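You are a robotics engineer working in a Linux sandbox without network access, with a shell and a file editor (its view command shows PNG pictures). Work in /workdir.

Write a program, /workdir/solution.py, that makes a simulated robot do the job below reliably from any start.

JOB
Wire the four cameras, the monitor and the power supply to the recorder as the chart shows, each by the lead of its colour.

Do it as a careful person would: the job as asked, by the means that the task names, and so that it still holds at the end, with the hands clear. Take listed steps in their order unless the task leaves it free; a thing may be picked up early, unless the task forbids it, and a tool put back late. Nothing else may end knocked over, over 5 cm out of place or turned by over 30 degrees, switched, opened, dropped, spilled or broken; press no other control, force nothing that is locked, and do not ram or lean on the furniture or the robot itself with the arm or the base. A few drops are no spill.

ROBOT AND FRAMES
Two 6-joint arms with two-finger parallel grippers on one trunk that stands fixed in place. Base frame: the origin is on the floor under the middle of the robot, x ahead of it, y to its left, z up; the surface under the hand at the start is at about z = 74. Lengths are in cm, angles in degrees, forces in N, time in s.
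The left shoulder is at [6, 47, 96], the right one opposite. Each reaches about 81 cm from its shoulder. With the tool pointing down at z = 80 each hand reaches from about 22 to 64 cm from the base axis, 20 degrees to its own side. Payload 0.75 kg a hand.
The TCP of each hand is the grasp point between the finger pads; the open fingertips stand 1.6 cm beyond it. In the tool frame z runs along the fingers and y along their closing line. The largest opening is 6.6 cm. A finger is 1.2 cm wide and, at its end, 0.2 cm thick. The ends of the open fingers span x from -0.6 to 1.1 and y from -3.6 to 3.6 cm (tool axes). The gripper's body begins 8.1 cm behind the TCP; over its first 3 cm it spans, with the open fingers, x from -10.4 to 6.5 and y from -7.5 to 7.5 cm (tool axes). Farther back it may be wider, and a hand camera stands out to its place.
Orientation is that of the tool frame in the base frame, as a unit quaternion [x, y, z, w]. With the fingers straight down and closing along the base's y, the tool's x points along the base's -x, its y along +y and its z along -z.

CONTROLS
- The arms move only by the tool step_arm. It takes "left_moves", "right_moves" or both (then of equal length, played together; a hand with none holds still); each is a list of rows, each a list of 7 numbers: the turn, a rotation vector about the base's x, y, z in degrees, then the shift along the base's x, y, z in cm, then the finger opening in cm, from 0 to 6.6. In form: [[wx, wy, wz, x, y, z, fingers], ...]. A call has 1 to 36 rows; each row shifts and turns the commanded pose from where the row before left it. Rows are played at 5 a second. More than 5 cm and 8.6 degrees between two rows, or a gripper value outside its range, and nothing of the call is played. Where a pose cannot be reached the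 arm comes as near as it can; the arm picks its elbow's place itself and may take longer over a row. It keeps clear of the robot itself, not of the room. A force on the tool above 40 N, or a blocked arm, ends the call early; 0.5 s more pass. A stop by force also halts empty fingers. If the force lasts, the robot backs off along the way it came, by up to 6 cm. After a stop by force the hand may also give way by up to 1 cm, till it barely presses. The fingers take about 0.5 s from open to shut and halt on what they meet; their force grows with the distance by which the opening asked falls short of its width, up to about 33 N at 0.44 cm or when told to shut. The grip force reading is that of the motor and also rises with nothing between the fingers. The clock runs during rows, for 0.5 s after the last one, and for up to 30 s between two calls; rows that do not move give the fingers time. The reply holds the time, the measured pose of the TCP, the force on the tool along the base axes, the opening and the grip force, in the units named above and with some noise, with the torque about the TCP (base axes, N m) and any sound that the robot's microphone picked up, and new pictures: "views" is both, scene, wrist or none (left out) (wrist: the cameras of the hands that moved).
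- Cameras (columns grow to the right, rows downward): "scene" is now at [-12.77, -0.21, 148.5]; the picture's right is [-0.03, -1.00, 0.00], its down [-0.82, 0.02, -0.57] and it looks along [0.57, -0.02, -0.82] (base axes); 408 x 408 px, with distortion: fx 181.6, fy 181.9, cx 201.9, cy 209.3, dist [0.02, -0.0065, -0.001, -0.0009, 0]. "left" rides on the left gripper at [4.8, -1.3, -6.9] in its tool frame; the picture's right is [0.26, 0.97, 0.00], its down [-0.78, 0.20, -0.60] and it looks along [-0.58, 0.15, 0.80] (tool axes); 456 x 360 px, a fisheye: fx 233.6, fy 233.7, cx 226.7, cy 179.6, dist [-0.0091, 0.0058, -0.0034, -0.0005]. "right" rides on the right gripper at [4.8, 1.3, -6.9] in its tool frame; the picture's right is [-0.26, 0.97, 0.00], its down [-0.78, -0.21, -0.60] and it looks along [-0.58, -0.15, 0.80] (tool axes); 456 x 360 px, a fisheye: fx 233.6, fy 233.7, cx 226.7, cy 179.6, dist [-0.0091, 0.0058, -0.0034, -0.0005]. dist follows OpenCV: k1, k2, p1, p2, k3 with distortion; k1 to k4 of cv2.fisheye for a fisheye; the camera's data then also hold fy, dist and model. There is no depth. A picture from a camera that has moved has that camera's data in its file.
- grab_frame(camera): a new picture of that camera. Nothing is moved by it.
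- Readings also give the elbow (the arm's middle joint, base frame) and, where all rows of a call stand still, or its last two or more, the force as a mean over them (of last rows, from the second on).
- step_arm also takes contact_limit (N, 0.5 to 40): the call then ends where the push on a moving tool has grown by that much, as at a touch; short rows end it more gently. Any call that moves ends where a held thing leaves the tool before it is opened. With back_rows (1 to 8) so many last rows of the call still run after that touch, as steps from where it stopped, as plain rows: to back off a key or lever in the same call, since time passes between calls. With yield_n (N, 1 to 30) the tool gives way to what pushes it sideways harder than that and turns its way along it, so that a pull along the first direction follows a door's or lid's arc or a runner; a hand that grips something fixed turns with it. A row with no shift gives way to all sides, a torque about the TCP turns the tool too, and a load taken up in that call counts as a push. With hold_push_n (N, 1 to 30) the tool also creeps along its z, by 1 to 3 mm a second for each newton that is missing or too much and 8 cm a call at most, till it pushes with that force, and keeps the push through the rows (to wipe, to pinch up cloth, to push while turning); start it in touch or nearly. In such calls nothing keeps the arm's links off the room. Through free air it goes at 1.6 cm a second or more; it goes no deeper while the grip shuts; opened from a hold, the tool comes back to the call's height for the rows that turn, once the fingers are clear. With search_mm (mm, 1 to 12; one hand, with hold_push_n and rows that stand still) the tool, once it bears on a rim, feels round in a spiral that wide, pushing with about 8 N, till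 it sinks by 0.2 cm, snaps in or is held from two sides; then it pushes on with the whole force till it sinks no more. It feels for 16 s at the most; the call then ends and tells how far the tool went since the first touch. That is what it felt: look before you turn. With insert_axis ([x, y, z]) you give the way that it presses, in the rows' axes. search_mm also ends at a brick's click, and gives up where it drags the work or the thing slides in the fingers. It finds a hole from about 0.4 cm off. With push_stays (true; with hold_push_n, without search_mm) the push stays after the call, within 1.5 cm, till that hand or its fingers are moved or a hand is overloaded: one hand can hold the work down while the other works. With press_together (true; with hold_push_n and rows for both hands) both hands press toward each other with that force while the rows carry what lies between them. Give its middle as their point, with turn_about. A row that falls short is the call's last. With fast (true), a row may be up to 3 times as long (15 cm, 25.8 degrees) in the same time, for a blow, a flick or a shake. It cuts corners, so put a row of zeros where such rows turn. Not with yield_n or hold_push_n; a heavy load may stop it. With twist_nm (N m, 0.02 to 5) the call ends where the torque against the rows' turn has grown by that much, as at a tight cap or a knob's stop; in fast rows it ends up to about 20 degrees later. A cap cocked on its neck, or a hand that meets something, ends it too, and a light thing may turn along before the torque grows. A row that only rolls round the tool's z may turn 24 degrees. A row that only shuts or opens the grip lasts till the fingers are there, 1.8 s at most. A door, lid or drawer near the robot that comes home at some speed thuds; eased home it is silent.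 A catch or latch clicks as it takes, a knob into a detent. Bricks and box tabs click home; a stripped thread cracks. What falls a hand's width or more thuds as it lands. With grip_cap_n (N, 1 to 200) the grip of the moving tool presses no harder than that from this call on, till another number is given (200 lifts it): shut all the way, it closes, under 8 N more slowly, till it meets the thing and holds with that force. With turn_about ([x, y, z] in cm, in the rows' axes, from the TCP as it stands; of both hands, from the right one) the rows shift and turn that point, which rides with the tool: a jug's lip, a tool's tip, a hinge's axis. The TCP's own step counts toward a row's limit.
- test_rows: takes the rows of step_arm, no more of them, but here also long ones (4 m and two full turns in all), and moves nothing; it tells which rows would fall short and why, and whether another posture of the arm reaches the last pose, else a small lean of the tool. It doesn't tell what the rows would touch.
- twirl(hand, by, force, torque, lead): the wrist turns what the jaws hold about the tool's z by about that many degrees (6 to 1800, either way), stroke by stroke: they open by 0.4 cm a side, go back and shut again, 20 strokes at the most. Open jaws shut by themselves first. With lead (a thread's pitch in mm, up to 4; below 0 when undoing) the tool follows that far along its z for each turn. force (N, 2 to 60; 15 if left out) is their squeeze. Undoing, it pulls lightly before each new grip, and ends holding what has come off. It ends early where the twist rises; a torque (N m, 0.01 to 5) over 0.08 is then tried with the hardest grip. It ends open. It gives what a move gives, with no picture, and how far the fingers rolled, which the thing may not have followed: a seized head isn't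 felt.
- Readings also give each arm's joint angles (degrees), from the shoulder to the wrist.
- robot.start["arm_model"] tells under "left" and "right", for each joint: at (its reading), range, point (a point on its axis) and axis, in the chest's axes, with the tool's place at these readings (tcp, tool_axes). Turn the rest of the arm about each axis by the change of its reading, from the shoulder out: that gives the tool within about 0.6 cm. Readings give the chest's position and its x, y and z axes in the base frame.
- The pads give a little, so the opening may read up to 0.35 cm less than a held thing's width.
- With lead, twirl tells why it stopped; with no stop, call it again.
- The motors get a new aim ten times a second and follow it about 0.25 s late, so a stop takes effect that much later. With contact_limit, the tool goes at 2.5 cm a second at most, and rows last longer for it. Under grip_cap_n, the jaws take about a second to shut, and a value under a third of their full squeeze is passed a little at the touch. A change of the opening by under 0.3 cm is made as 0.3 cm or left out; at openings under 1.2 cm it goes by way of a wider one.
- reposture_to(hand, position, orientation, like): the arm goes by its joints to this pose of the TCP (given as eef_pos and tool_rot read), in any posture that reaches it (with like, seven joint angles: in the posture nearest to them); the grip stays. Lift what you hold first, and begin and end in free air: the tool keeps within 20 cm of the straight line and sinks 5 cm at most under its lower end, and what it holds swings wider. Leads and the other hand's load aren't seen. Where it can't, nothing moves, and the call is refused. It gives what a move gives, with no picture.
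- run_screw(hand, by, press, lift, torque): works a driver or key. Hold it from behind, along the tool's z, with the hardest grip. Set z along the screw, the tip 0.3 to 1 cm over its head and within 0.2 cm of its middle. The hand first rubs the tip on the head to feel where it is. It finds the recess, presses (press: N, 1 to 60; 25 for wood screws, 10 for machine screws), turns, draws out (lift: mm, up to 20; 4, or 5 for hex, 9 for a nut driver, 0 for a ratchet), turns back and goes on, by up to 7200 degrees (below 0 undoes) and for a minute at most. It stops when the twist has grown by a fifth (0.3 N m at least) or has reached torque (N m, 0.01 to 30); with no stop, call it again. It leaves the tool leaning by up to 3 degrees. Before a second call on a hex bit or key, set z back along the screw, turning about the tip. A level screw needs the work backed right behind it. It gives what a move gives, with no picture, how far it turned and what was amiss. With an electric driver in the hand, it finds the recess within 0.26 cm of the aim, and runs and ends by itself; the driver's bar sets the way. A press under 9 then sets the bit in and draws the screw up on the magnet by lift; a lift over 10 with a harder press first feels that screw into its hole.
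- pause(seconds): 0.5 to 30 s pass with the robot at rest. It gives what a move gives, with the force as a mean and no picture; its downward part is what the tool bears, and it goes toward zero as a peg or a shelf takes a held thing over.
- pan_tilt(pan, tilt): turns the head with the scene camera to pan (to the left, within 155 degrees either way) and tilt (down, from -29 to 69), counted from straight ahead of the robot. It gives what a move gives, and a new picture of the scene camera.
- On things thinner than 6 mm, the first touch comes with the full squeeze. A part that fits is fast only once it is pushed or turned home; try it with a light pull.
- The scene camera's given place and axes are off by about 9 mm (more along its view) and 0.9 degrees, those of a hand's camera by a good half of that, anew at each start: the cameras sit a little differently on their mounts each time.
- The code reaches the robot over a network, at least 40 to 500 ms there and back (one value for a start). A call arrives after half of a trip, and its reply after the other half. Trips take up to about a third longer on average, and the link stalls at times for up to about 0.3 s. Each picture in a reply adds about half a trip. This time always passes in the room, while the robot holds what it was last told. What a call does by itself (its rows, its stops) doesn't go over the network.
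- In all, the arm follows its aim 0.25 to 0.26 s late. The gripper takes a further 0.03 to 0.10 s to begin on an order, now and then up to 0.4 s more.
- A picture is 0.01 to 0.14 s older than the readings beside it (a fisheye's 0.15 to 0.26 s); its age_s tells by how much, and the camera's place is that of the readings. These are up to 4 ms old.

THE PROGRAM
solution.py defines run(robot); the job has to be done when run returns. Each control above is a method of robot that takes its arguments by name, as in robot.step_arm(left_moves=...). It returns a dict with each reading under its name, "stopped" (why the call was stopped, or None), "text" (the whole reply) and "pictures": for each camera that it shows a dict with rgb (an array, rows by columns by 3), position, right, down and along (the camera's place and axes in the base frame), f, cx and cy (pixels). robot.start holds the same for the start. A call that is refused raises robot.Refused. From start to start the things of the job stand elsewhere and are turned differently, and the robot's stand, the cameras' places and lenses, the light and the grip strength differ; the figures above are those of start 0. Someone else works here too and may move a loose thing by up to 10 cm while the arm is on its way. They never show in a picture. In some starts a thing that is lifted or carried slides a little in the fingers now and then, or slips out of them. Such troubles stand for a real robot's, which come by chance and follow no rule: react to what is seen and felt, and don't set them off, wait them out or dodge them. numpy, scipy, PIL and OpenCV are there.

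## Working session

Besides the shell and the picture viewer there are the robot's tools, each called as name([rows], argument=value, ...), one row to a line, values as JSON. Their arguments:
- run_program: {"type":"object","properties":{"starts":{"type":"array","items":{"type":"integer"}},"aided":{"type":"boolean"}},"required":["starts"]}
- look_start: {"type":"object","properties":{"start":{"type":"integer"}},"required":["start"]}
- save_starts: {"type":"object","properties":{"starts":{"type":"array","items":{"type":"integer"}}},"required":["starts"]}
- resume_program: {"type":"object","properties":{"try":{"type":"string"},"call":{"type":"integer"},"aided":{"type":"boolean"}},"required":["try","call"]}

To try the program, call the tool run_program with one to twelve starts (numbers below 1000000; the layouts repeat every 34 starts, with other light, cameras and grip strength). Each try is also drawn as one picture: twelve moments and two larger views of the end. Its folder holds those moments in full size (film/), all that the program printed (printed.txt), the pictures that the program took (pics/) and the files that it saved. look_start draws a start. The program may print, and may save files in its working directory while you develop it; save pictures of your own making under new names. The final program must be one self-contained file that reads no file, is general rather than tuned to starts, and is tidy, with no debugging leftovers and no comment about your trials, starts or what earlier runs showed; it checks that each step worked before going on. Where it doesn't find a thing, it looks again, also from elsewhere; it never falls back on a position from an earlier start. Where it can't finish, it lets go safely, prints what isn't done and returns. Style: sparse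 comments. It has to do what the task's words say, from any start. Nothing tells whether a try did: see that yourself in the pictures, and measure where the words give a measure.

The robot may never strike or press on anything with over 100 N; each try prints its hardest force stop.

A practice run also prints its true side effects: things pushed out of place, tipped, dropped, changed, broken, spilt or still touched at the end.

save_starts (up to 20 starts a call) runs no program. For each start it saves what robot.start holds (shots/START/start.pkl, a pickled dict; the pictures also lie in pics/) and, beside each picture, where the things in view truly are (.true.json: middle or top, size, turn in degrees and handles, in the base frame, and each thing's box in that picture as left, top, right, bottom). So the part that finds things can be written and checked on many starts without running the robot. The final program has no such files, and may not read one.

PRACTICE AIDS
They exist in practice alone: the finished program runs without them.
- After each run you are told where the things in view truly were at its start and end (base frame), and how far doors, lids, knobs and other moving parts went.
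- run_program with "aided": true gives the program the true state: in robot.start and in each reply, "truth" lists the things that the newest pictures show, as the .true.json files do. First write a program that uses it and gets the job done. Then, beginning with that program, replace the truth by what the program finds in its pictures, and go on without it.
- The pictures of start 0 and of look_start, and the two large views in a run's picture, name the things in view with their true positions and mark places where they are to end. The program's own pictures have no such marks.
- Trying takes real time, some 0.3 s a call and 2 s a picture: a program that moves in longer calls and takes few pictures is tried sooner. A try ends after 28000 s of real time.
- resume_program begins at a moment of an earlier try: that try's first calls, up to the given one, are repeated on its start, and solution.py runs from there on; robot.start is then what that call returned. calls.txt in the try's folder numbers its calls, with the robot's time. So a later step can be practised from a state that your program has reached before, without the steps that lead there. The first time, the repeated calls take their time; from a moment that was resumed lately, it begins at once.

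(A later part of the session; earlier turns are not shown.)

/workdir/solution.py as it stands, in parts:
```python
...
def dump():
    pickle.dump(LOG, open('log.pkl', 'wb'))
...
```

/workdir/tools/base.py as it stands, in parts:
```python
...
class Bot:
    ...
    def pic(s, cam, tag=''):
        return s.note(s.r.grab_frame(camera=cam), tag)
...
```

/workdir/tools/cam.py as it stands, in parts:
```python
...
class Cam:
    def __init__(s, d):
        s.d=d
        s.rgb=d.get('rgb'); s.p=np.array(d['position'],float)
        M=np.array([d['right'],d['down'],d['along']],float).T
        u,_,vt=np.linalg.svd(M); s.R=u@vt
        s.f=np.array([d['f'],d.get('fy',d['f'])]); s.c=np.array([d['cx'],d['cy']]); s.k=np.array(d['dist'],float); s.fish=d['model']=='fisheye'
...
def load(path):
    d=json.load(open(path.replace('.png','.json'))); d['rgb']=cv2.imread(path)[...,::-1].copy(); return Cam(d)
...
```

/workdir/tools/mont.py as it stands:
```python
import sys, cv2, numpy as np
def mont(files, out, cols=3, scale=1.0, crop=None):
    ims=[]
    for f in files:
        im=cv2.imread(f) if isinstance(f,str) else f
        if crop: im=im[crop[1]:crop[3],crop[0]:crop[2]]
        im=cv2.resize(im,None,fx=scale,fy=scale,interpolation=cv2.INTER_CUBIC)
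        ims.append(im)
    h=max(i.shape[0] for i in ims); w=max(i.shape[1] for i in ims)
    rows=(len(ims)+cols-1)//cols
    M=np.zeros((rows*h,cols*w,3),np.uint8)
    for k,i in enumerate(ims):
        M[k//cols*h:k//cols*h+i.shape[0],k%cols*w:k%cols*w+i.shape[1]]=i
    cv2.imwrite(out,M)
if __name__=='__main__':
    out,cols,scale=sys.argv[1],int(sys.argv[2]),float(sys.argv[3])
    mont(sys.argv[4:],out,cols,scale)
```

View /workdir/v/a.png

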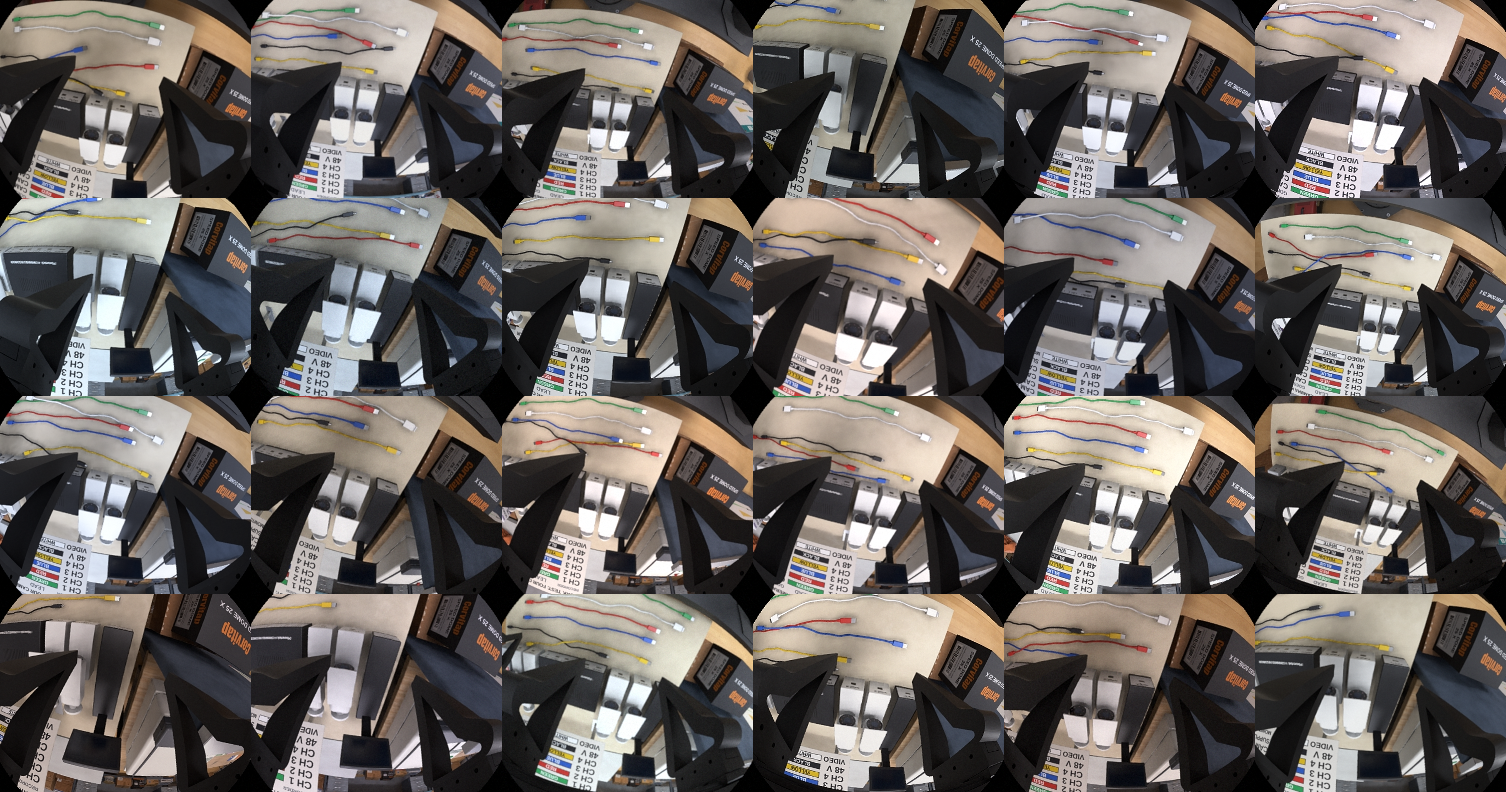

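```bash
mkdir -p /workdir/src; cd /workdir; cat > src/1_geo.py <<'EOF'
"""Wires the cameras, the monitor and the supply to the recorder.

Lengths are in cm and angles in degrees. Poses are 4x4 matrices in the bench frame: its origin lies on
the table under the middle of the recorder's face, x points into the devices, y to the left, z up.
"""
import itertools

import cv2
import numpy as np
from numpy.linalg import inv, norm
from scipy.spatial.transform import Rotation

RNG = np.random.default_rng(0)
GREY = (1 / 3, 1 / 3, 1 / 3)


# ---------------------------------------------------------------- geometry

def turn(w):
    return cv2.Rodrigues(np.radians(np.array(w, float)))[0]


def pose(p=(0, 0, 0), R=np.eye(3)):
    T = np.eye(4)
    T[:3, :3], T[:3, 3] = R, p
    return T


def facing(p=(0, 0, 0), yaw=0., rise=0., roll=0.):
    """Pose whose x axis points along yaw and rises by rise."""
    return pose(p, turn((0, 0, yaw)) @ turn((0, -rise, 0)) @ turn((roll, 0, 0)))


def angles(T):
    yaw, dip, roll = Rotation.from_matrix(T[:3, :3]).as_euler('ZYX', degrees=True)
    return np.array([yaw, -dip, roll])


def nudged(T, x):
    return pose(T[:3, 3] + x[:3], turn(x[3:]) @ T[:3, :3])


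def shifted(T, d):
    return pose(T[:3, 3] + d, T[:3, :3])


def gap(A, B):
    """The nudge that takes A to B."""
    w = Rotation.from_matrix(B[:3, :3] @ A[:3, :3].T).as_rotvec(degrees=True)
    return np.r_[B[:3, 3] - A[:3, 3], w]


def mapped(T, P):
    return np.asarray(P, float) @ T[:3, :3].T + T[:3, 3]


def wrap(a, period=360):
    return (a + period / 2) % period - period / 2


def slopes(f, x, h=1e-3):
    f0 = f(x)
    return np.stack([(f(x + d) - f0) / h for d in np.eye(len(x)) * h], -1)


def sample(img, uv):
    flat = uv.reshape(-1, 2).astype(np.float32)
    grid = np.r_[flat, np.zeros((1024 - len(flat) % 1024, 2), np.float32)].reshape(-1, 1024, 2)
    out = cv2.remap(img, grid, None, cv2.INTER_LINEAR, borderMode=cv2.BORDER_CONSTANT)
    return out.reshape((-1,) + img.shape[2:])[:len(flat)].reshape(uv.shape[:-1] + img.shape[2:])


class View:
    """A picture with its lens, its pose T and a mask of the pixels that show the scene."""

    def __init__(self, pic):
        self.rgb = pic['rgb'].astype(np.float32)
        u, _, vt = np.linalg.svd(np.array([pic['right'], pic['down'], pic['along']], float).T)
        self.stated = self.T = pose(pic['position'], u @ vt)
        self.f, self.c = np.array([pic['f'], pic['fy']]), np.array([pic['cx'], pic['cy']])
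        self.k, self.fisheye = np.array(pic['dist'], float), pic['model'] == 'fisheye'
        h, w = self.rgb.shape[:2]
        y, x = np.mgrid[:h, :w]
        inside = (x > 1) & (y > 1) & (x < w - 2) & (y < h - 2)
        if self.fisheye:
            inside &= np.hypot(x - self.c[0], y - self.c[1]) < 1.02 * self.f[0]
        self.clear = inside.astype(np.float32)

    def pixels(self, Q):
        k = self.k
        if self.fisheye:
            r = np.hypot(Q[..., 0], Q[..., 1]) + 1e-12
            a = np.minimum(np.arctan2(r, Q[..., 2]), 1.6)
            a2 = a * a
            m = Q[..., :2] * (a * (1 + a2 * (k[0] + a2 * (k[1] + a2 * (k[2] + a2 * k[3])))) / r)[..., None]
        else:
            x, y = (np.clip(Q[..., i] / np.maximum(Q[..., 2], 1e-6), -2, 2) for i in (0, 1))
            r2 = x * x + y * y
            g = 1 + r2 * (k[0] + r2 * (k[1] + r2 * k[4]))
            m = np.stack([x * g + 2 * k[2] * x * y + k[3] * (r2 + 2 * x * x),
                          y * g + k[2] * (r2 + 2 * y * y) + 2 * k[3] * x * y], -1)
        return m * self.f + self.c

    def project(self, P):
        return self.pixels(mapped(inv(self.T), P))

    def blank(self, P, margin=2):
        """Masks the outline of the points P (camera frame)."""
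        hull = cv2.convexHull(np.round(self.pixels(P) * 8).astype(np.int32))
        cv2.fillConvexPoly(self.clear, hull, 0, shift=3)
        if margin:
            cv2.polylines(self.clear, [hull], True, 0, 2 * margin, shift=3)


# ---------------------------------------------------------------- fitting edge models to pictures
# An edge model has a row per sample: point, tangent, normal, and the mix of colours that rises along the normal.

def edge(a, b, normal, count, trim=.08, mix=GREY):
    a, b = np.array(a, float), np.array(b, float)
    s = np.linspace(trim, 1 - trim, count)
    return np.c_[a + s[:, None] * (b - a), np.tile(np.r_[(b - a) / norm(b - a), normal, mix], (count, 1))]


def outline(y, z, w, h, sign, across, up, mix=GREY):
    """Edges of a rectangle in the plane x = 0; sign is 1 where it is darker than its ground."""
    rows = []
    for s in (-1, 1):
        rows.append(edge((0, y - w / 2, z + s * h / 2), (0, y + w / 2, z + s * h / 2), (0, 0, s * sign), across, .12, mix))
        rows.append(edge((0, y + s * w / 2, z - h / 2), (0, y + s * w / 2, z + h / 2), (0, s * sign, 0), up, .25, mix))
    return np.vstack(rows)


def carried(T, E):
    R = T[:3, :3].T
    return np.c_[mapped(T, E[:, :3]), E[:, 3:6] @ R, E[:, 6:9] @ R, E[:, 9:]]


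def traces(view, E):
    """Pixels, tangents and normals in the picture of edges given in the camera frame."""
    uv = view.pixels(E[:, :3])
    t = view.pixels(E[:, :3] + .01 * E[:, 3:6]) - uv
    t /= norm(t, axis=1, keepdims=True) + 1e-12
    n = t[:, ::-1] * [1, -1]
    side = ((view.pixels(E[:, :3] + .01 * E[:, 6:9]) - uv) * n).sum(1)
    return uv, t, n * np.where(side < 0, -1, 1)[:, None]


def search(view, E, to_camera, cov, count=2500):
    """Random search for the nudge x, within cov, that lays the edges on the picture's gradients."""
    best = np.zeros((1, len(cov)))
    uv, _, n = traces(view, carried(to_camera(best[0]), E))
    keep = sample(view.clear, uv) > .5
    if keep.sum() < 12:
        return best[0]
    P, weights = E[keep, :3], (n[keep, :, None] * E[keep, None, 9:]).reshape(-1, 6).astype(np.float32)
    root, info = np.linalg.cholesky(cov), inv(cov)
    place = lambda x: view.pixels(mapped(to_camera(x), P))
    spread = np.median(norm(slopes(place, best[0]) @ root, axis=(1, 2)))
    light = np.log(view.rgb + 14)
    while True:
        blur = float(np.clip(spread / 4, 1, 4))
        soft = cv2.GaussianBlur(light, (0, 0), blur)
        G = np.dstack([cv2.Sobel(soft, -1, 1, 0), cv2.Sobel(soft, -1, 0, 1)]) * blur / 8
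        G *= view.clear[..., None] / np.sqrt((G ** 2).sum(2, keepdims=True) / 3 + .05 ** 2)
        J = slopes(place, best[0])
        steps = RNG.normal(size=(count, len(cov))) @ root.T
        steps *= spread / np.median(norm(J @ root, axis=(1, 2)))
        X = np.r_[best, best[RNG.integers(len(best), size=count)] + steps]
        U = place(best[0]) + np.tensordot(X - best[0], J, (1, 2))
        match = (sample(G[..., :3].copy(), U) * weights[:, :3] + sample(G[..., 3:].copy(), U) * weights[:, 3:]).sum(2)
        score = (np.clip(match, 0, 1) ** 3).sum(1) - .5 * ((X @ info) * X).sum(1)
        best = X[np.argsort(-score)[:20]]
        if spread < 1.2:
            return best[0]
        spread /= 2


def peaks(strength, offsets, reach):
    """For each profile the offset of its best peak, near ones preferred, and whether it has one."""
    mid = strength[:, 1:-1]
    top = (mid >= strength[:, 2:]) & (mid > strength[:, :-2]) & (mid > 1)
    score = np.where(top, np.minimum(mid, 5) * np.exp(-.5 * (offsets[1:-1] / reach) ** 2), 0)
    i, j = np.arange(len(mid)), score.argmax(1) + 1
    a, b, c = strength[i, j - 1], strength[i, j], strength[i, j + 1]
    return offsets[j] + .25 * (a - c) / np.minimum(a - 2 * b + c, -1e-6), score.max(1) > 0


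def profiles(img, uv, t, n, offsets):
    U = uv[:, None, None] + offsets[None, :, None, None] * n[:, None, None] + np.array([-1, 0, 1])[:, None] * t[:, None, None]
    return sample(img, U).mean(2)


def brightness_steps(view, E, uv, t, n, reach):
    s = np.arange(-reach - 1.5, reach + 1.51, .5)
    p = profiles(view.rgb, uv, t, n, s).mean(2)
    rise = p[:, 3:] + p[:, 2:-1] - p[:, 1:-2] - p[:, :-3]
    level = (p[:, 3:] + p[:, :-3]) / 2 + 12
    shift, found = peaks(rise / level.mean(1, keepdims=True) / .12, s[:-3] + .75, reach)
    return shift, found & (profiles(view.clear, uv, t, n, s).min(1) > .9)


def refine(view, model, to_camera, x, cov, steps=brightness_steps, reaches=(3, 2, 1.5, 1.5), noise=.7):
    """Robust least squares on sub-pixel edges. Gives the nudge, its covariance, and which samples agree and show."""
    info = inv(cov)
    for reach in reaches:
        E = model(x) if callable(model) else model
        uv, t, n = traces(view, carried(to_camera(x), E))
        shift, found = steps(view, E, uv, t, n, reach)
        miss = lambda z: ((view.pixels(mapped(to_camera(z), E[:, :3])) - uv) * n).sum(1) - shift
        for _ in range(3):
            e, J = miss(x), slopes(miss, x)
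            w = found / (1 + (e / (.3 * reach)) ** 2) / noise ** 2
            H = J.T @ (J * w[:, None]) + info
            x = x - np.linalg.solve(H, J.T @ (w * e) + info @ x)
    return x, inv(H), found & (abs(miss(x)) < 1), sample(view.clear, uv) > .9
EOF
cat > src/2_model.py <<'EOF'


# ---------------------------------------------------------------- shapes of the things

PORT_Z = 3.6
HOLES = {'network': (1.33, .94), 'video': (1.54, .59), 'power': (.62, .62)}
PORTS = {'monitor': ('video', 32.5), 'CAM A': ('network', 24.), 'CAM B': ('network', 16.5), 'VIDEO': ('video', 9.4),
         'CH 1': ('network', 5.4), 'CH 2': ('network', 1.8), 'CH 3': ('network', -1.8), 'CH 4': ('network', -5.4),
         '48 V': ('power', -9.4), 'CAM C': ('network', -16.5), 'CAM D': ('network', -24.), 'supply': ('power', -32.5)}
TABLE_FRONT, TABLE_SIDE, DEVICE_TOP = -27.9, 38.8, 6.27
CHART = facing((32.3, -.8, 15.82), rise=-20)
SWATCH_MIX = ((.33, .33, .33), (-.6, 0, 1.2), (.8, .6, -.8), (-.8, .7, .7), (1.1, -.8, .3))


def bench_edges():
    rows = []
    for kind, y in PORTS.values():
        if kind == 'power':
            a = np.arange(10) * np.pi / 5
            n = np.c_[0 * a, np.cos(a), np.sin(a)]
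            rows.append(np.c_[(0, y, PORT_Z) + HOLES[kind][0] / 2 * n, np.cross((1, 0, 0), n), n, np.tile(GREY, (10, 1))])
        else:
            rows.append(outline(y, PORT_Z, *HOLES[kind], 1, 4, 3 if kind == 'network' else 2))
    rows += [outline(0, 3.515, 23.05, 5.06, -1, 24, 6), outline(32.5, 3.515, 6.41, 5.06, -1, 8, 6)]
    for y, w, count in ((0, 23, 24), (32.3, 6.6, 8), (-32.3, 6.6, 8)):
        rows.append(edge((0, y - w / 2, 0), (0, y + w / 2, 0), (0, 0, -1), count))
    for y in (24, 16.5, -16.5, -24):
        rows.append(edge((0, y - 3, DEVICE_TOP), (0, y + 3, DEVICE_TOP), (0, 0, 1), 7))
    for i, mix in enumerate(SWATCH_MIX):
        rows.append(carried(CHART, outline(0, 3.6 * i, 16.32, 2.42, 1, 6, 2, mix)))
    for s in (-1, 1):
        rows.append(edge((TABLE_FRONT, s * TABLE_SIDE, 0), (0, s * TABLE_SIDE, 0), (0, -s, 0), 16))
    rows.append(edge((TABLE_FRONT, -TABLE_SIDE, 0), (TABLE_FRONT, TABLE_SIDE, 0), (1, 0, 0), 36))
    rows.append(edge((16.7, -11, 6.2), (16.7, 11, 6.2), (1, 0, 0), 12))
    return np.vstack(rows)


def finger_edges(width):
    a, b = (.88, -.02, 1.53), (-.09, -.02, 1.53)
    E = np.vstack([edge(b, (-1.73, .43, -3.06), (-1, -1, 0), 24, .035), edge(a, b, (0, 0, 1), 5, .2),
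                   edge((.88, .2, 1.53), (1.61, 1.67, -2), (0, 1, 0), 20, .05)])
    E[:, 1] += width / 2
    return np.vstack([E, carried(np.diag([1., -1, 1, 1]), E)])


def solid(corners, count=6):
    """Points on all lines between the corners of a convex body."""
    corners = np.array(corners, float)
    s = np.linspace(0, 1, count)[:, None]
    return np.unique(np.vstack([a + s * (b - a) for a, b in itertools.combinations(corners, 2)]).round(3), axis=0)


BENCH = bench_edges()
# Convex pieces of the finger on the tool's +y side, measured from its pad.
FINGER = [solid([(.88, 0, 1.53), (-.09, 0, 1.53), (.88, .22, 1.53), (-.09, .22, 1.53),
                 (2, .55, -3.9), (-2.06, .52, -4), (2, 2.5, -3.9), (-2.06, 2.5, -4)]),
          solid([(x, y, z) for x in (-2.3, 2.1) for y in (.55, 3.7) for z in (-3.6, -6.5)])]
EOF
cat > src/3_kin.py <<'EOF'


# ---------------------------------------------------------------- kinematics and calibration

HANDS = ('left', 'right')
DOWN = pose(R=np.diag([-1., 1, -1]))


class Chain:
    """An arm's six joints, in the base frame."""

    def __init__(self, start, hand):
        model = start['arm_model'][hand]
        chest = pose(start['chest position'], np.array(start['chest axes'], float).T)
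        self.used = [i for i, axis in enumerate(model['axis']) if any(axis)]
        self.at, self.range, axes, points = (np.array(model[k], float)[self.used] for k in ('at', 'range', 'axis', 'point'))
        self.axes = axes / norm(axes, axis=1, keepdims=True) @ chest[:3, :3].T
        self.points = mapped(chest, points)
        u, _, vt = np.linalg.svd(np.array(model['tool_axes'], float).T)
        self.tool = chest @ pose(model['tcp'], u @ vt)

    def forward(self, q, jacobian=False):
        R, p, axes, points = np.eye(3), np.zeros(3), [], []
        for angle, axis, point in zip(q - self.at, self.axes, self.points):
            axes.append(R @ axis)
            points.append(R @ point + p)
            step = turn(axis * angle)
            R, p = R @ step, p + R @ (point - step @ point)
        T = pose(p, R) @ self.tool
        if not jacobian:
            return T
        return T, np.c_[np.cross(axes, T[:3, 3] - np.array(points)) * np.pi / 180, axes].T

    def solve(self, target, q):
        """Joint angles near q for the target, or None."""
        scale = np.array([1, 1, 1, .3, .3, .3])
        for _ in range(40):
            T, J = self.forward(q, True)
            e, J = gap(T, target) * scale, J * scale[:, None]
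            if norm(e) < .004:
                return q
            step = J.T @ np.linalg.solve(J @ J.T + 2e-5 * np.eye(6), e)
            q = q + step * min(1, 25 / abs(step).max())
        return None


class Calibration:
    """Kalman filter for the bench's pose in the base frame and for the offsets of both arms' joints."""

    JOINT_SD = (2, 1.5, 1.5, 3.5, 3, 3.5)
    LOOSE = np.diag(np.array([.12, .12, .12, .35, .35, .35]) ** 2)

    def __init__(self, start, bench):
        self.chains = {hand: Chain(start, hand) for hand in HANDS}
        self.first_guess = bench
        self.state = np.zeros(18)
        self.cov = np.diag(np.r_[1.5, 1.5, .4, .2, .2, 1, self.JOINT_SD, self.JOINT_SD] ** 2)

    def parts(self, hand, state=None):
        state = self.state if state is None else state
        return nudged(self.first_guess, state[:6]), state[6:].reshape(2, 6)[HANDS.index(hand)]

    def tool(self, hand, q, read, state=None):
        """True pose of the tool on the bench, from the joint and pose readings."""
        bench, offsets = self.parts(hand, state)
        chain = self.chains[hand]
        return inv(bench) @ chain.forward(q + offsets) @ inv(chain.forward(q)) @ read

    def fit(self, view, hand, q, read, mount, edges=BENCH):
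        """Places a hand's view by the bench's edges and learns from it. Gives the tool's pose and the edges found."""
        guess = self.tool(hand, q, read)
        J = slopes(lambda s: gap(guess, self.tool(hand, q, read, s)), self.state)
        prior = J @ self.cov @ J.T + self.LOOSE
        to_camera = lambda x: inv(nudged(guess, x) @ mount)
        x, cov, agree, shown = refine(view, edges, to_camera, search(view, edges, to_camera, prior), prior)
        info = inv(prior)
        if agree.sum() < max(25, .45 * shown.sum()) or x @ info @ x > 40:
            return guess, 0
        gain = self.cov @ J.T @ info
        self.state = self.state + gain @ x
        self.cov = self.cov - gain @ (prior - cov) @ gain.T
        return nudged(guess, x), int(agree.sum())


def find_mount(views, stated):
    """The camera's true pose on the tool, from the fingers' edges in (view, opening) pairs; None if they don't fit."""
    prior = np.diag(np.array([.45, .35, .45, .35, .35, .35]) ** 2)
    to_camera = lambda x: inv(nudged(stated, x))
    fits = []
    for view, width in views:
        E = finger_edges(width)
        x, cov, agree, _ = refine(view, E, to_camera, search(view, E, to_camera, prior, 4000), prior)
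        fits.append((agree.sum(), x, inv(cov)))
    most, best, _ = max(fits, key=lambda f: f[0])
    fits = [f for f in fits if norm(f[1][:3] - best[:3]) < .3]
    H = sum(f[2] for f in fits) - (len(fits) - 1) * inv(prior)
    return nudged(stated, np.linalg.solve(H, sum(f[2] @ f[1] for f in fits))) if most >= 45 else None


def mask_fingers(view, mount, width):
    for piece, side in itertools.product(FINGER, (1, -1)):
        view.blank(mapped(inv(mount), (piece + (0, width / 2, 0)) * (1, side, 1)))


def find_bench(view):
    """Rough pose of the bench from the head's picture, by the coloured bars of the chart; None if it isn't there."""
    tint = view.rgb / (view.rgb.sum(2, keepdims=True) + 30)
    tint = tint - tint.mean(2, keepdims=True)
    x, y = np.meshgrid(np.arange(30, 70, .5), np.arange(-30, 30, .5))
    origins = np.stack([x, y, np.full_like(x, 74)], -1).reshape(-1, 1, 3)
    bars = np.array([[(0, s, 3.6 * i) for s in (-7.4, -6.5, -5.6, 5.6, 6.5, 7.4)] for i in range(1, 5)])
    beyond = bars[:, [0, -1]] * (1, 9.1 / 7.4, 1)
    colour = lambda P: norm(sample(tint, view.project(origins + mapped(CHART, P.reshape(-1, 3)))), axis=2)
    score = np.minimum(colour(bars), .15).reshape(len(origins), 4, -1).mean(2).min(1) - colour(beyond).mean(1)
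    if score.max() < .02:
        return None
    guess = pose(origins[score.argmax(), 0])
    prior = np.diag(np.array([2, 1, 1, .7, .7, 1]) ** 2)
    to_camera = lambda z: inv(view.T) @ nudged(guess, z)
    z, _, agree, _ = refine(view, BENCH, to_camera, search(view, BENCH, to_camera, prior), prior)
    return facing(guess[:3, 3] + (z[0], z[1], 0), z[5] / 2) if agree.sum() > 100 else None
EOF
cat > tools/lib.py <<'EOF'
import glob, pickle, sys, time
sys.path.insert(0,'/workdir/tools')
for _f in sorted(glob.glob('/workdir/src/[1-8]_*.py')): exec(compile(open(_f).read(),_f,'exec'))
from mont import mont
np.set_printoptions(precision=2,suppress=True,linewidth=190)
def rd(r,h):
    return np.delete(np.array(r[h+'_joint angles'],float),2), pose(r[h+'_eef_pos'],Rotation.from_quat(r[h+'_tool_rot']).as_matrix())
def draw(v,P,ok=None,s=2,im=None,col=(0,255,0),gamma=1,mask=False):
    if im is None:
        a=255*(v.rgb/255)**gamma
        if mask: a=a+(1-v.clear[...,None])*np.array([0,0,60])
        im=cv2.resize(np.clip(a,0,255).astype(np.uint8)[...,::-1],None,fx=s,fy=s,interpolation=cv2.INTER_CUBIC)
    for i,u in enumerate((v.project(P)+.5)*s-.5 if len(P) else []):
        if abs(u).max()<5000: cv2.circle(im,(int(round(u[0])),int(round(u[1]))),1 if s>1.5 else 0,col if ok is None or ok[i] else (0,0,255),-1)
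    return im
EOF
cat > /tmp/t1.py <<'EOF'
exec(open('/workdir/tools/lib.py').read())
t=time.time()
for i in range(38):
    d=pickle.load(open(f'shots/{i}/start.pkl','rb')); v=View(d['pictures']['scene']); B=find_bench(v)
    print(i,None if B is None else (B[:2,3].round(1).tolist(),round(angles(B)[0],1)),end='; ')
print(time.time()-t)
EOF
python3 /tmp/t1.py
```

```text
0 ([49.3, -8.0], np.float64(-0.1)); 1 ([50.3, -6.0], np.float64(-0.1)); 2 ([48.8, -7.0], np.float64(-0.1)); 3 ([49.4, 4.3], np.float64(-0.4)); 4 ([50.7, -6.4], np.float64(-0.2)); 5 ([51.2, 3.2], np.float64(-0.2)); 6 ([46.3, -2.3], np.float64(-0.2)); 7 ([45.2, -2.3], np.float64(-0.1)); 8 ([50.9, -4.5], np.float64(0.2)); 9 ([45.0, -6.3], np.float64(-0.1)); 10 ([50.8, 0.0], np.float64(0.2)); 11 ([52.0, -6.3], np.float64(-0.0)); 12 ([51.1, 4.3], np.float64(0.1)); 13 ([45.6, 10.2], np.float64(0.1)); 14 ([49.6, -5.0], np.float64(0.2)); 15 ([49.0, -1.2], np.float64(-0.0)); 16 ([50.8, -7.7], np.float64(-0.1)); 17 ([49.7, 3.3], np.float64(-0.0)); 18 ([45.2, 3.4], np.float64(-0.0)); 19 ([45.4, 4.6], np.float64(0.1)); 20 ([44.5, -1.9], np.float64(0.1)); 21 ([51.1, 3.0], np.float64(-0.5)); 22 ([50.4, -6.6], np.float64(0.1)); 23 ([45.9, 4.7], np.float64(-0.1)); 24 ([49.3, -6.4], np.float64(0.1)); 25 ([53.0, -4.6], np.float64(-0.1)); 26 ([44.5, -1.6], np.float64(0.1)); 27 ([49.3, -6.4], np.float64(-0.1)); 28 ([50.1, -5.8], np.float64(0.1)); 29 ([50.7, 4.9], np.float64(0.1)); 30 ([43.9, 5.0], np.float64(0.1)); 31 ([51.2, 12.8], np.float64(-0.2)); 32 ([50.8, -4.7], np.float64(0.4)); 33 ([45.1, 14.8], np.float64(-0.1)); 34 ([48.3, -5.1], np.float64(-0.0)); 35 ([50.2, -6.6], np.float64(0.1)); 36 ([49.3, -5.9], np.float64(0.2)); 37 ([50.9, 4.1], np.float64(0.1)); 9.942038774490356
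```

```bash
cd /workdir; cat > /tmp/t2.py <<'EOF'
exec(open('/workdir/tools/lib.py').read())
_,M=pickle.load(open('tools/mounts.pkl','rb'))
ims=[]
for st in (0,4,7,31):
    L=pickle.load(open(f'runs/006_start{st}/log.pkl','rb')); s=L[0][1]
    C=Calibration(s,find_bench(View(s['pictures']['scene']))); mounts={}
    for h in HANDS:
        vs=[(View(L[k][1]['pictures'][h]),L[k][1][h+'_grip_width']) for k in (0,12,9)]
        stated=inv(rd(s,h)[1])@vs[0][0].stated; mounts[h]=find_mount(vs,stated); print(st,h,gap(stated,mounts[h]),M[st,h])
    t=time.time()
    for k in (0,12,2,3,4,5,6,7,8,9,10,11,13):
        o=''
        for h in HANDS:
            r=L[k][1]; v=View(r['pictures'][h]); q,T=rd(r,h); mask_fingers(v,mounts[h],r[h+'_grip_width'])
            g=C.tool(h,q,T); P,n=C.fit(v,h,q,T,mounts[h]); v.T=P@mounts[h]; o+=' %s %3d %s'%(h[0],n,gap(g,P))
            if st==4 and h=='right' and k in (0,3,4,10,11,8): ims.append(draw(v,BENCH[:,:3],s=1.1,mask=True))
        if st in(0,4) or k>8: print('%2d'%k,o)
    print(C.parts('left')[0][:3,3],C.state[3:],time.time()-t)
mont(ims,'v/a.png',3)
EOF
python3 /tmp/t2.py
```

```text
0 left [-0.67  0.66  0.06 -0.2  -0.26 -0.05] [-0.68  0.64  0.08 -0.37 -0.15 -0.11]
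0 right [ 0.13 -0.07  0.5   0.5   0.25  0.09] [ 0.13 -0.09  0.49  0.45  0.24  0.04]
 0  l 210 [-0.95 -1.69  0.13 -3.71  3.62 -3.31] r 305 [-1.29 -0.06 -0.02  2.86 -2.19  0.59]
12  l 130 [-0.24 -0.08  0.05  0.15  0.23 -0.01] r 179 [-0.21  0.08  0.11  0.03 -0.04  0.04]
 2  l  27 [-0.07 -0.1  -0.09  0.12  0.23 -0.14] r 202 [-0.26 -0.08 -0.01 -0.21  0.15 -0.03]
 3  l  71 [0.02 0.12 0.01 0.24 0.   0.04] r 161 [-0.1   0.04 -0.03  0.04  0.   -0.03]
 4  l 101 [-0.02  0.03  0.18  0.09  0.18  0.16] r 197 [-0.06  0.07  0.02  0.08 -0.01 -0.03]
 5  l  70 [-0.03  0.09 -0.07  0.06 -0.06 -0.01] r 182 [-0.05  0.01  0.    0.08  0.08  0.05]
 6  l 143 [ 0.05  0.09  0.12 -0.08  0.21 -0.08] r 109 [-0.06  0.04 -0.05 -0.02  0.13  0.01]
 7  l  59 [-0.    0.04 -0.05  0.17  0.07  0.1 ] r 110 [ 0.01 -0.01 -0.03 -0.09  0.01  0.03]
 8  l 172 [ 0.05 -0.01 -0.03 -0.03  0.06 -0.18] r 215 [-0.1   0.1  -0.    0.27  0.09  0.2 ]
 9  l  76 [-0.01 -0.03 -0.07 -0.06 -0.    0.06] r  78 [ 0.04  0.02 -0.05  0.02 -0.12  0.17]
10  l  28 [-0.06  0.02 -0.01 -0.03  0.22  0.01] r  42 [-0.09 -0.06 -0.08 -0.02  0.35  0.04]
11  l   0 [0. 0. 0. 0. 0. 0.] r  30 [-0.02 -0.05 -0.05  0.05  0.14 -0.02]
13  l 309 [ 0.05 -0.01 -0.03 -0.26  0.1  -0.24] r 292 [-0.03 -0.08 -0.06  0.34 -0.21  0.12]
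[50.69 -6.18 73.98] [ 0.04 -0.27  0.84 -2.16 -0.04  0.01  4.9  -0.45 -5.14  0.6   0.05  0.18  0.01 -4.04 -0.57] 3.2310822010040283
4 left [-0.09 -0.05 -0.56 -0.4   0.06  0.14] [-0.09 -0.01 -0.57 -0.42  0.1   0.  ]
4 right [ 0.06  0.17  0.63 -0.15  0.12  0.41] [0.09 0.22 0.65 0.13 0.28 0.73]
 0  l 154 [ 0.9  -0.24 -0.21  0.08  0.   -2.13] r 234 [ 0.55  0.71 -0.17 -3.46 -3.02 -0.52]
12  l 106 [-0.16 -0.04  0.06  0.18  0.1  -0.09] r 147 [ 0.04  0.03 -0.05 -0.42  0.1  -0.25]
 2  l  60 [-0.28 -0.03 -0.09  0.3   0.29 -0.14] r 196 [-0.2  -0.16  0.05 -0.6  -0.02 -0.3 ]
 3  l  72 [-0.01  0.21  0.14  0.14  0.03  0.07] r 176 [-0.   -0.04  0.06 -0.13 -0.04 -0.1 ]
 4  l 121 [0.15 0.04 0.24 0.29 0.13 0.2 ] r 229 [ 0.05 -0.01  0.14 -0.13  0.05 -0.1 ]
 5  l  77 [-0.04  0.06  0.03  0.2  -0.02 -0.09] r 211 [ 0.13  0.01  0.07 -0.07 -0.02 -0.04]
 6  l 145 [ 0.2   0.06  0.22  0.04  0.24 -0.04] r  82 [-0.07  0.04  0.02 -0.19 -0.06 -0.16]
 7  l  62 [-0.04 -0.02 -0.02  0.29  0.1   0.  ] r 124 [ 0.04 -0.03 -0.02 -0.09  0.03  0.04]
 8  l 163 [-0.    0.   -0.   -0.01  0.02 -0.15] r 203 [-0.01  0.06  0.01 -0.01 -0.22 -0.07]
 9  l  76 [-0.02 -0.04 -0.06 -0.13 -0.11  0.16] r  69 [ 0.02  0.03 -0.09 -0.12  0.    0.05]
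10  l  50 [-0.06  0.04  0.06  0.04  0.32 -0.03] r  58 [-0.05 -0.05  0.03 -0.08  0.17  0.03]
11  l  51 [-0.1  -0.06 -0.01  0.04  0.15  0.01] r  47 [-0.02 -0.05 -0.05 -0.15  0.08 -0.02]
13  l 315 [-0.02  0.02 -0.   -0.04 -0.03 -0.02] r 287 [-0.08  0.03 -0.03  0.13 -0.37  0.03]
[49.98 -6.44 73.69] [ 0.05  0.01  0.47  0.14  0.51  0.07  0.21 -0.57 -1.91  1.79  1.43 -1.05 -4.35 -0.24  2.61] 3.2654948234558105
7 left [-0.27  0.12 -0.63 -0.19  0.37 -0.73] [-0.27  0.09 -0.61 -0.27  0.43 -0.82]
7 right [ 0.07  0.32 -0.02 -0.16 -0.45 -0.09] [ 0.07  0.33 -0.04 -0.1  -0.39  0.14]
12  l  94 [ 0.05 -0.19 -0.02  0.24 -0.01  0.12] r  81 [-0.25  0.03 -0.1  -0.32 -0.17  0.21]
 9  l  70 [-0.02 -0.01 -0.06  0.03 -0.05  0.03] r  36 [-0.03  0.05 -0.03 -0.19 -0.11 -0.04]
10  l  52 [-0.01 -0.07  0.02 -0.09 -0.03  0.25] r  38 [-0.02 -0.02 -0.02 -0.22  0.14 -0.06]
11  l  47 [-0.05 -0.07  0.04 -0.24  0.04  0.06] r  42 [-0.06 -0.06 -0.    0.03  0.04  0.08]
13  l 304 [ 0.12  0.01 -0.03  0.05 -0.08 -0.04] r 331 [ 0.01 -0.05  0.01  0.14 -0.01  0.18]
[44.23 -1.43 73.94] [-0.   -0.23  0.31 -0.46  0.34  0.02  0.84  2.65  1.53  0.21  0.14  0.27  0.07  1.07  2.35] 3.219092845916748
31 left [ 0.69 -0.13 -0.44 -0.13  0.17 -0.17] [ 0.69 -0.12 -0.46 -0.15  0.14  0.02]
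31 right [ 1.02  0.26  0.17 -0.53  0.09  0.29] [ 1.04  0.22  0.14 -0.68  0.09  0.18]
12  l 160 [0.17 0.19 0.29 0.03 0.5  0.35] r  54 [ 0.2   0.28 -0.07 -0.28  0.01 -0.06]
 9  l  79 [ 0.02 -0.02 -0.02  0.01  0.1   0.13] r  29 [ 0.04  0.03 -0.06  0.1  -0.01 -0.17]
10  l  54 [-0.03  0.    0.02  0.15  0.09 -0.07] r   0 [0. 0. 0. 0. 0. 0.]
11  l  48 [-0.03 -0.06  0.03  0.09  0.07 -0.05] r   0 [0. 0. 0. 0. 0. 0.]
13  l 200 [ 0.04 -0.02 -0.01 -0.16  0.26 -0.09] r 362 [-0.14  0.12 -0.04  0.43 -0.04  0.14]
[49.52 13.87 73.98] [-0.04 -0.23  0.95 -1.23 -0.24  0.59  2.09  1.68  1.31  1.1   0.68 -0.7  -1.14 -0.9  -0.76] 3.4443728923797607
```

View /workdir/v/a.png

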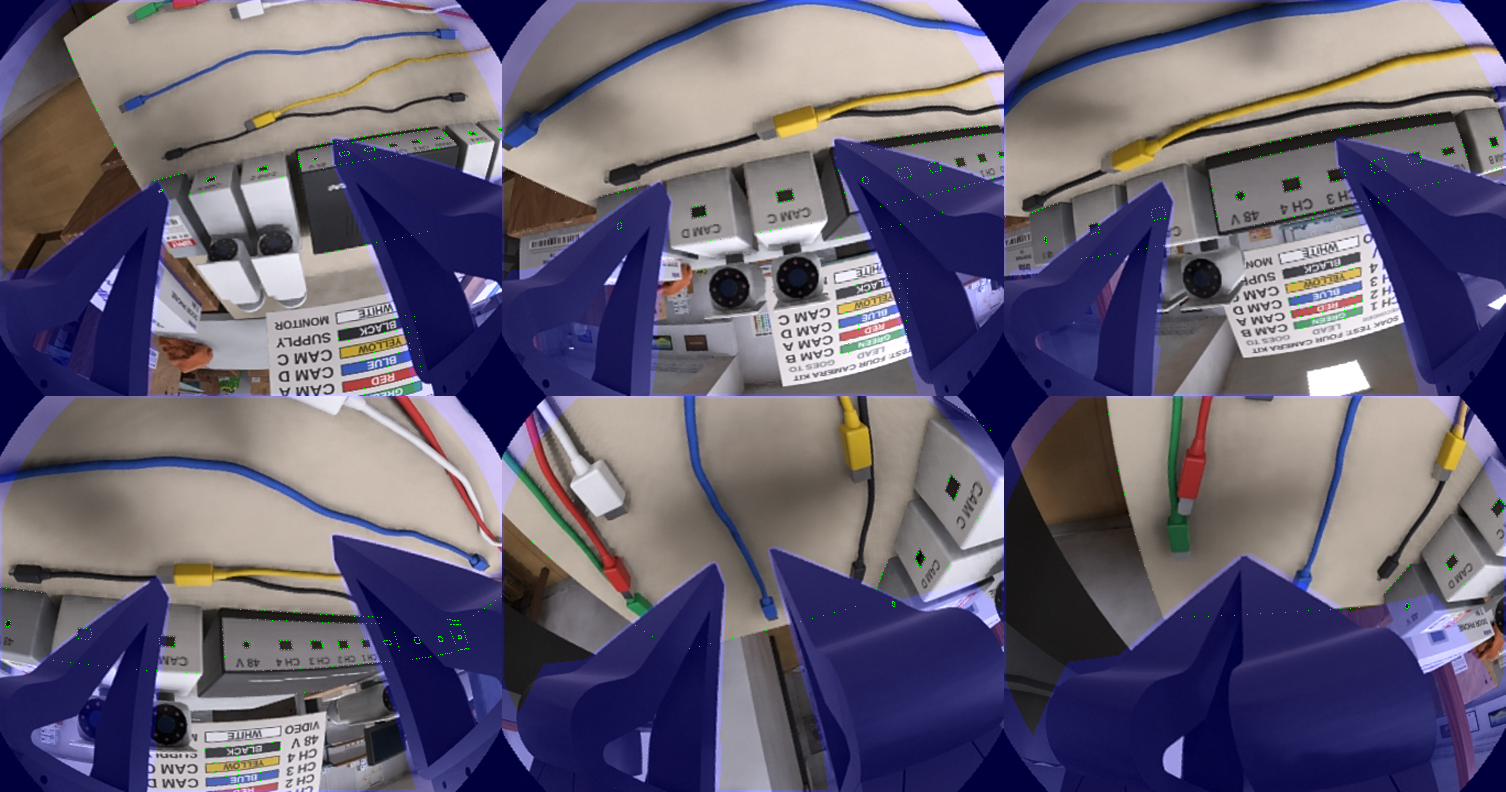

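```bash
cd /workdir
cat >> tools/lib.py <<'EOF'
def replay(path,calib=None):
    """calibrated views of a log: list of (k,hand,view,toolpose,width,n)"""
    L=pickle.load(open(path,'rb')); s=L[0][1]
    if 'arm_model' not in s: s=calib; L=[('',s)]+L
    C=Calibration(s,find_bench(View(s['pictures']['scene']))); last=dict(s); raw=[]
    for k,(tag,r) in enumerate(L):
        last.update({a:b for a,b in r.items() if a!='pictures'})
        for h in HANDS:
            if h in r.get('pictures',{}): raw.append((k,h,r['pictures'][h],*rd(last,h),last[h+'_grip_width']))
    mounts={}
    for h in HANDS:
        R=[x for x in raw if x[1]==h]; mounts[h]=find_mount([(View(x[2]),x[5]) for x in R if x[5]>3][:5],inv(R[0][4])@View(R[0][2]).stated)
    out=[]
    for rep in (0,1):
        out=[]
        for k,h,pic,q,T,w in raw:
            v=View(pic); mask_fingers(v,mounts[h],w); P,n=C.fit(v,h,q,T,mounts[h]); v.T=P@mounts[h]; out.append((k,h,v,P,w,n))
    return C,mounts,out
EOF
cat > /tmp/t3.py <<'EOF'
exec(open('/workdir/tools/lib.py').read())
import json
s=pickle.load(open('shots/0/start.pkl','rb'))
C,M,V=replay('runs/004_start0/log.pkl',s)
print([(k,h[0],n) for k,h,v,P,w,n in V]); print(C.parts('left')[0][:3,3])
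tr=json.load(open('shots/0/pics/000_scene.true.json')); tr=tr if isinstance(tr,list) else tr['things']
print(tr[0]); 
for t in tr: print(t['name'],t.get('middle'),t.get('size'),t.get('turn'))
pickle.dump((C.state,M,[(k,h,v.__dict__,P,w,n) for k,h,v,P,w,n in V]),open('/tmp/v004.pkl','wb'))
EOF
python3 /tmp/t3.py
```

```text
[(0, 'l', 210), (0, 'r', 305), (6, 'r', 211), (9, 'r', 258), (12, 'r', 297), (15, 'r', 305), (18, 'r', 38), (21, 'r', 131), (23, 'r', 0), (25, 'r', 0), (29, 'l', 60), (32, 'l', 110), (35, 'l', 168), (38, 'l', 110), (40, 'l', 0)]
[50.76 -6.29 74.  ]
{'name': 'green network lead', 'centre': [26.2, -1.2, 74.3], 'corners': [[26.5, -21.1, 74.6], [26.5, -21.1, 74.6], [25.9, 18.7, 74.6], [25.9, 18.7, 74.6]], 'top_z': 74.6, 'box': [162, 232, 249, 238]}
green network lead None None None
green network plug None [1.4, 1.2, 5.1] None
green network plug None [1.4, 1.2, 5.1] None
white video lead None None None
white video plug None [2.0, 1.2, 4.7] None
white video plug None [2.0, 1.2, 4.7] None
red network lead None None None
red network plug None [1.4, 1.2, 5.1] None
red network plug None [1.4, 1.2, 5.1] None
blue network lead None None None
blue network plug None [1.4, 1.2, 5.1] None
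blue network plug None [1.4, 1.2, 5.1] None
black power lead None None None
black power plug None [1.2, 1.2, 4.8] None
black power plug None [1.2, 1.2, 4.8] None
yellow network lead None None None
```

```bash
cd /workdir; cat > src/4_plug.py <<'EOF'


# ---------------------------------------------------------------- plugs
# A plug's frame lies in the middle of its boot, x towards the tip, y across its broad side.

class Shape:
    def __init__(self, boot, tip, neck):
        self.boot, self.tip, self.neck = np.array(boot, float), np.array(tip, float), np.array(neck, float)
        self.reach = boot[0] / 2 + tip[0]
        self.parts = [(np.zeros(3), self.boot / 2), (np.array([(boot[0] + tip[0]) / 2, 0, 0]), self.tip / 2)]
        self.cord = (np.array([-boot[0] / 2 - 2, 0, 0]), np.array([2, neck[1] / 2, neck[1] / 2]))

    def edges(self, eye):
        """The edges seen from eye. In place of a colour mix: 1 for the boot's outline, 0 for its creases, -1 for the tip."""
        rows = []
        for part, (centre, half) in enumerate(self.parts):
            for axis, si, sj in itertools.product(range(3), (-1, 1), (-1, 1)):
                u, a, b = np.eye(3)[axis], np.eye(3)[(axis + 1) % 3] * si, np.eye(3)[(axis + 2) % 3] * sj
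                mid = centre + (a + b) * half
                sight = (eye - mid) / norm(eye - mid)
                low, high = sorted((sight @ a, sight @ b))
                if high < 0 or (low > 0 and (part or low < .15)) or (part and mid[0] < centre[0]):
                    continue
                role = -1 if part else int(low <= 0)
                normal = a + b if role else a - b
                count = int(np.clip(half[axis] * 8, 3, 9))
                rows.append(edge(mid - u * half, mid + u * half, normal, count, .14 / half[axis] / 2 + .05, (role, 0, 0)))
        E = np.vstack(rows)
        hidden = pierces(E[:, :3], eye, *self.cord) | ((E[:, 9] < 0) & pierces(E[:, :3], eye, np.zeros(3), self.boot / 2 + .03))
        return E[~hidden & ~((E[:, 9] > 0) & pierces(E[:, :3], eye, *self.parts[1]))]


def pierces(P, eye, centre, half):
    """Whether the lines from the points P to eye pass through the box."""
    d = eye - P + 1e-9
    t = np.sort(np.stack([(centre - half - P) / d, (centre + half - P) / d]), axis=0)
    return t[1].min(1) > np.maximum(t[0].max(1), 0)


SHAPES = {'network': Shape((2.8, 1.4, 1.2), (1.3, 1.17, .8), (1, .8)),
          'video': Shape((2.8, 2, 1.2), (.9, 1.4, .45), (1, .8)),
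          'power': Shape((2.8, 1.2, 1.2), (1, .5, .5), (1, .8))}


def colour_steps(view, E, uv, t, n, reach):
    s = np.arange(-reach - 1.5, reach + 1.51, .5)
    p = profiles(view.rgb, uv, t, n, s)
    rise = norm(p[:, 3:] + p[:, 2:-1] - p[:, 1:-2] - p[:, :-3], axis=2)
    shift, found = peaks(rise / (p.mean((1, 2))[:, None] + 20) / .14, s[:-3] + .75, reach)
    return shift, found & (sample(view.clear, uv) > .5)
EOF
cat > /tmp/t4.py <<'EOF'
exec(open('/workdir/tools/lib.py').read())
import json
st,M,V=pickle.load(open('/tmp/v004.pkl','rb'))
def mk(d): v=View.__new__(View); v.__dict__.update(d); return v
V=[(k,h,mk(d),P,w,n) for k,h,d,P,w,n in V]
tr=json.load(open('shots/0/pics/000_scene.true.json')); tr=tr if isinstance(tr,list) else tr['things']
print(tr[1]); ims=[]
for i in (1,4):
    t=tr[i]; c=np.array(t.get('centre') or t['center']); yaw=[v for k,v in t.items() if 'turn' in k or 'yaw' in k][0]
    for j in (i,i+1):
        t=tr[j]; c=np.array(t['centre'])-[50,-6.5,74]; yaw=[v for k,v in t.items() if 'turn' in k or 'yaw' in k][0]+90
        T=facing(c,yaw); sh=SHAPES[t['name'].split()[1]]; print(t['name'],c,yaw)
        for k,h,v,P,w,n in V:
            u=v.project(c); d=norm(v.T[:3,3]-c)
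            if d<20 and 0<u[0]<456 and 0<u[1]<360 and v.clear[int(u[1]),int(u[0])]:
                E=carried(T,sh.edges(mapped(inv(T),v.T[:3,3]))); im=draw(v,E[:,:3],s=4,gamma=.7); im=np.pad(im,((200,200),(200,200),(0,0)))
                x,y=(u*4).astype(int); ims.append(im[y+20:y+380,x+20:x+380]); print(k,h,round(d,1))
mont(ims,'v/a.png',4)
EOF
python3 /tmp/t4.py
```

```text
{'name': 'green network plug', 'centre': [25.8, 21.1, 74.6], 'size': [1.4, 1.2, 5.1], 'yaw': 1.0, 'tilt': 90, 'foot_top_z': [74.0, 75.2], 'box': [150, 234, 162, 238]}
green network plug [-24.2  27.6   0.6] 91.0
38 left 12.8
40 left 11.9
green network plug [-23.5 -16.9   0.6] -89.0
21 right 12.9
23 right 12.2
25 right 13.2
white video plug [-19.9  28.1   0.6] 90.0
38 left 14.7
white video plug [-19.9 -16.1   0.6] 270.0
21 right 14.7
23 right 12.3
25 right 12.2
```

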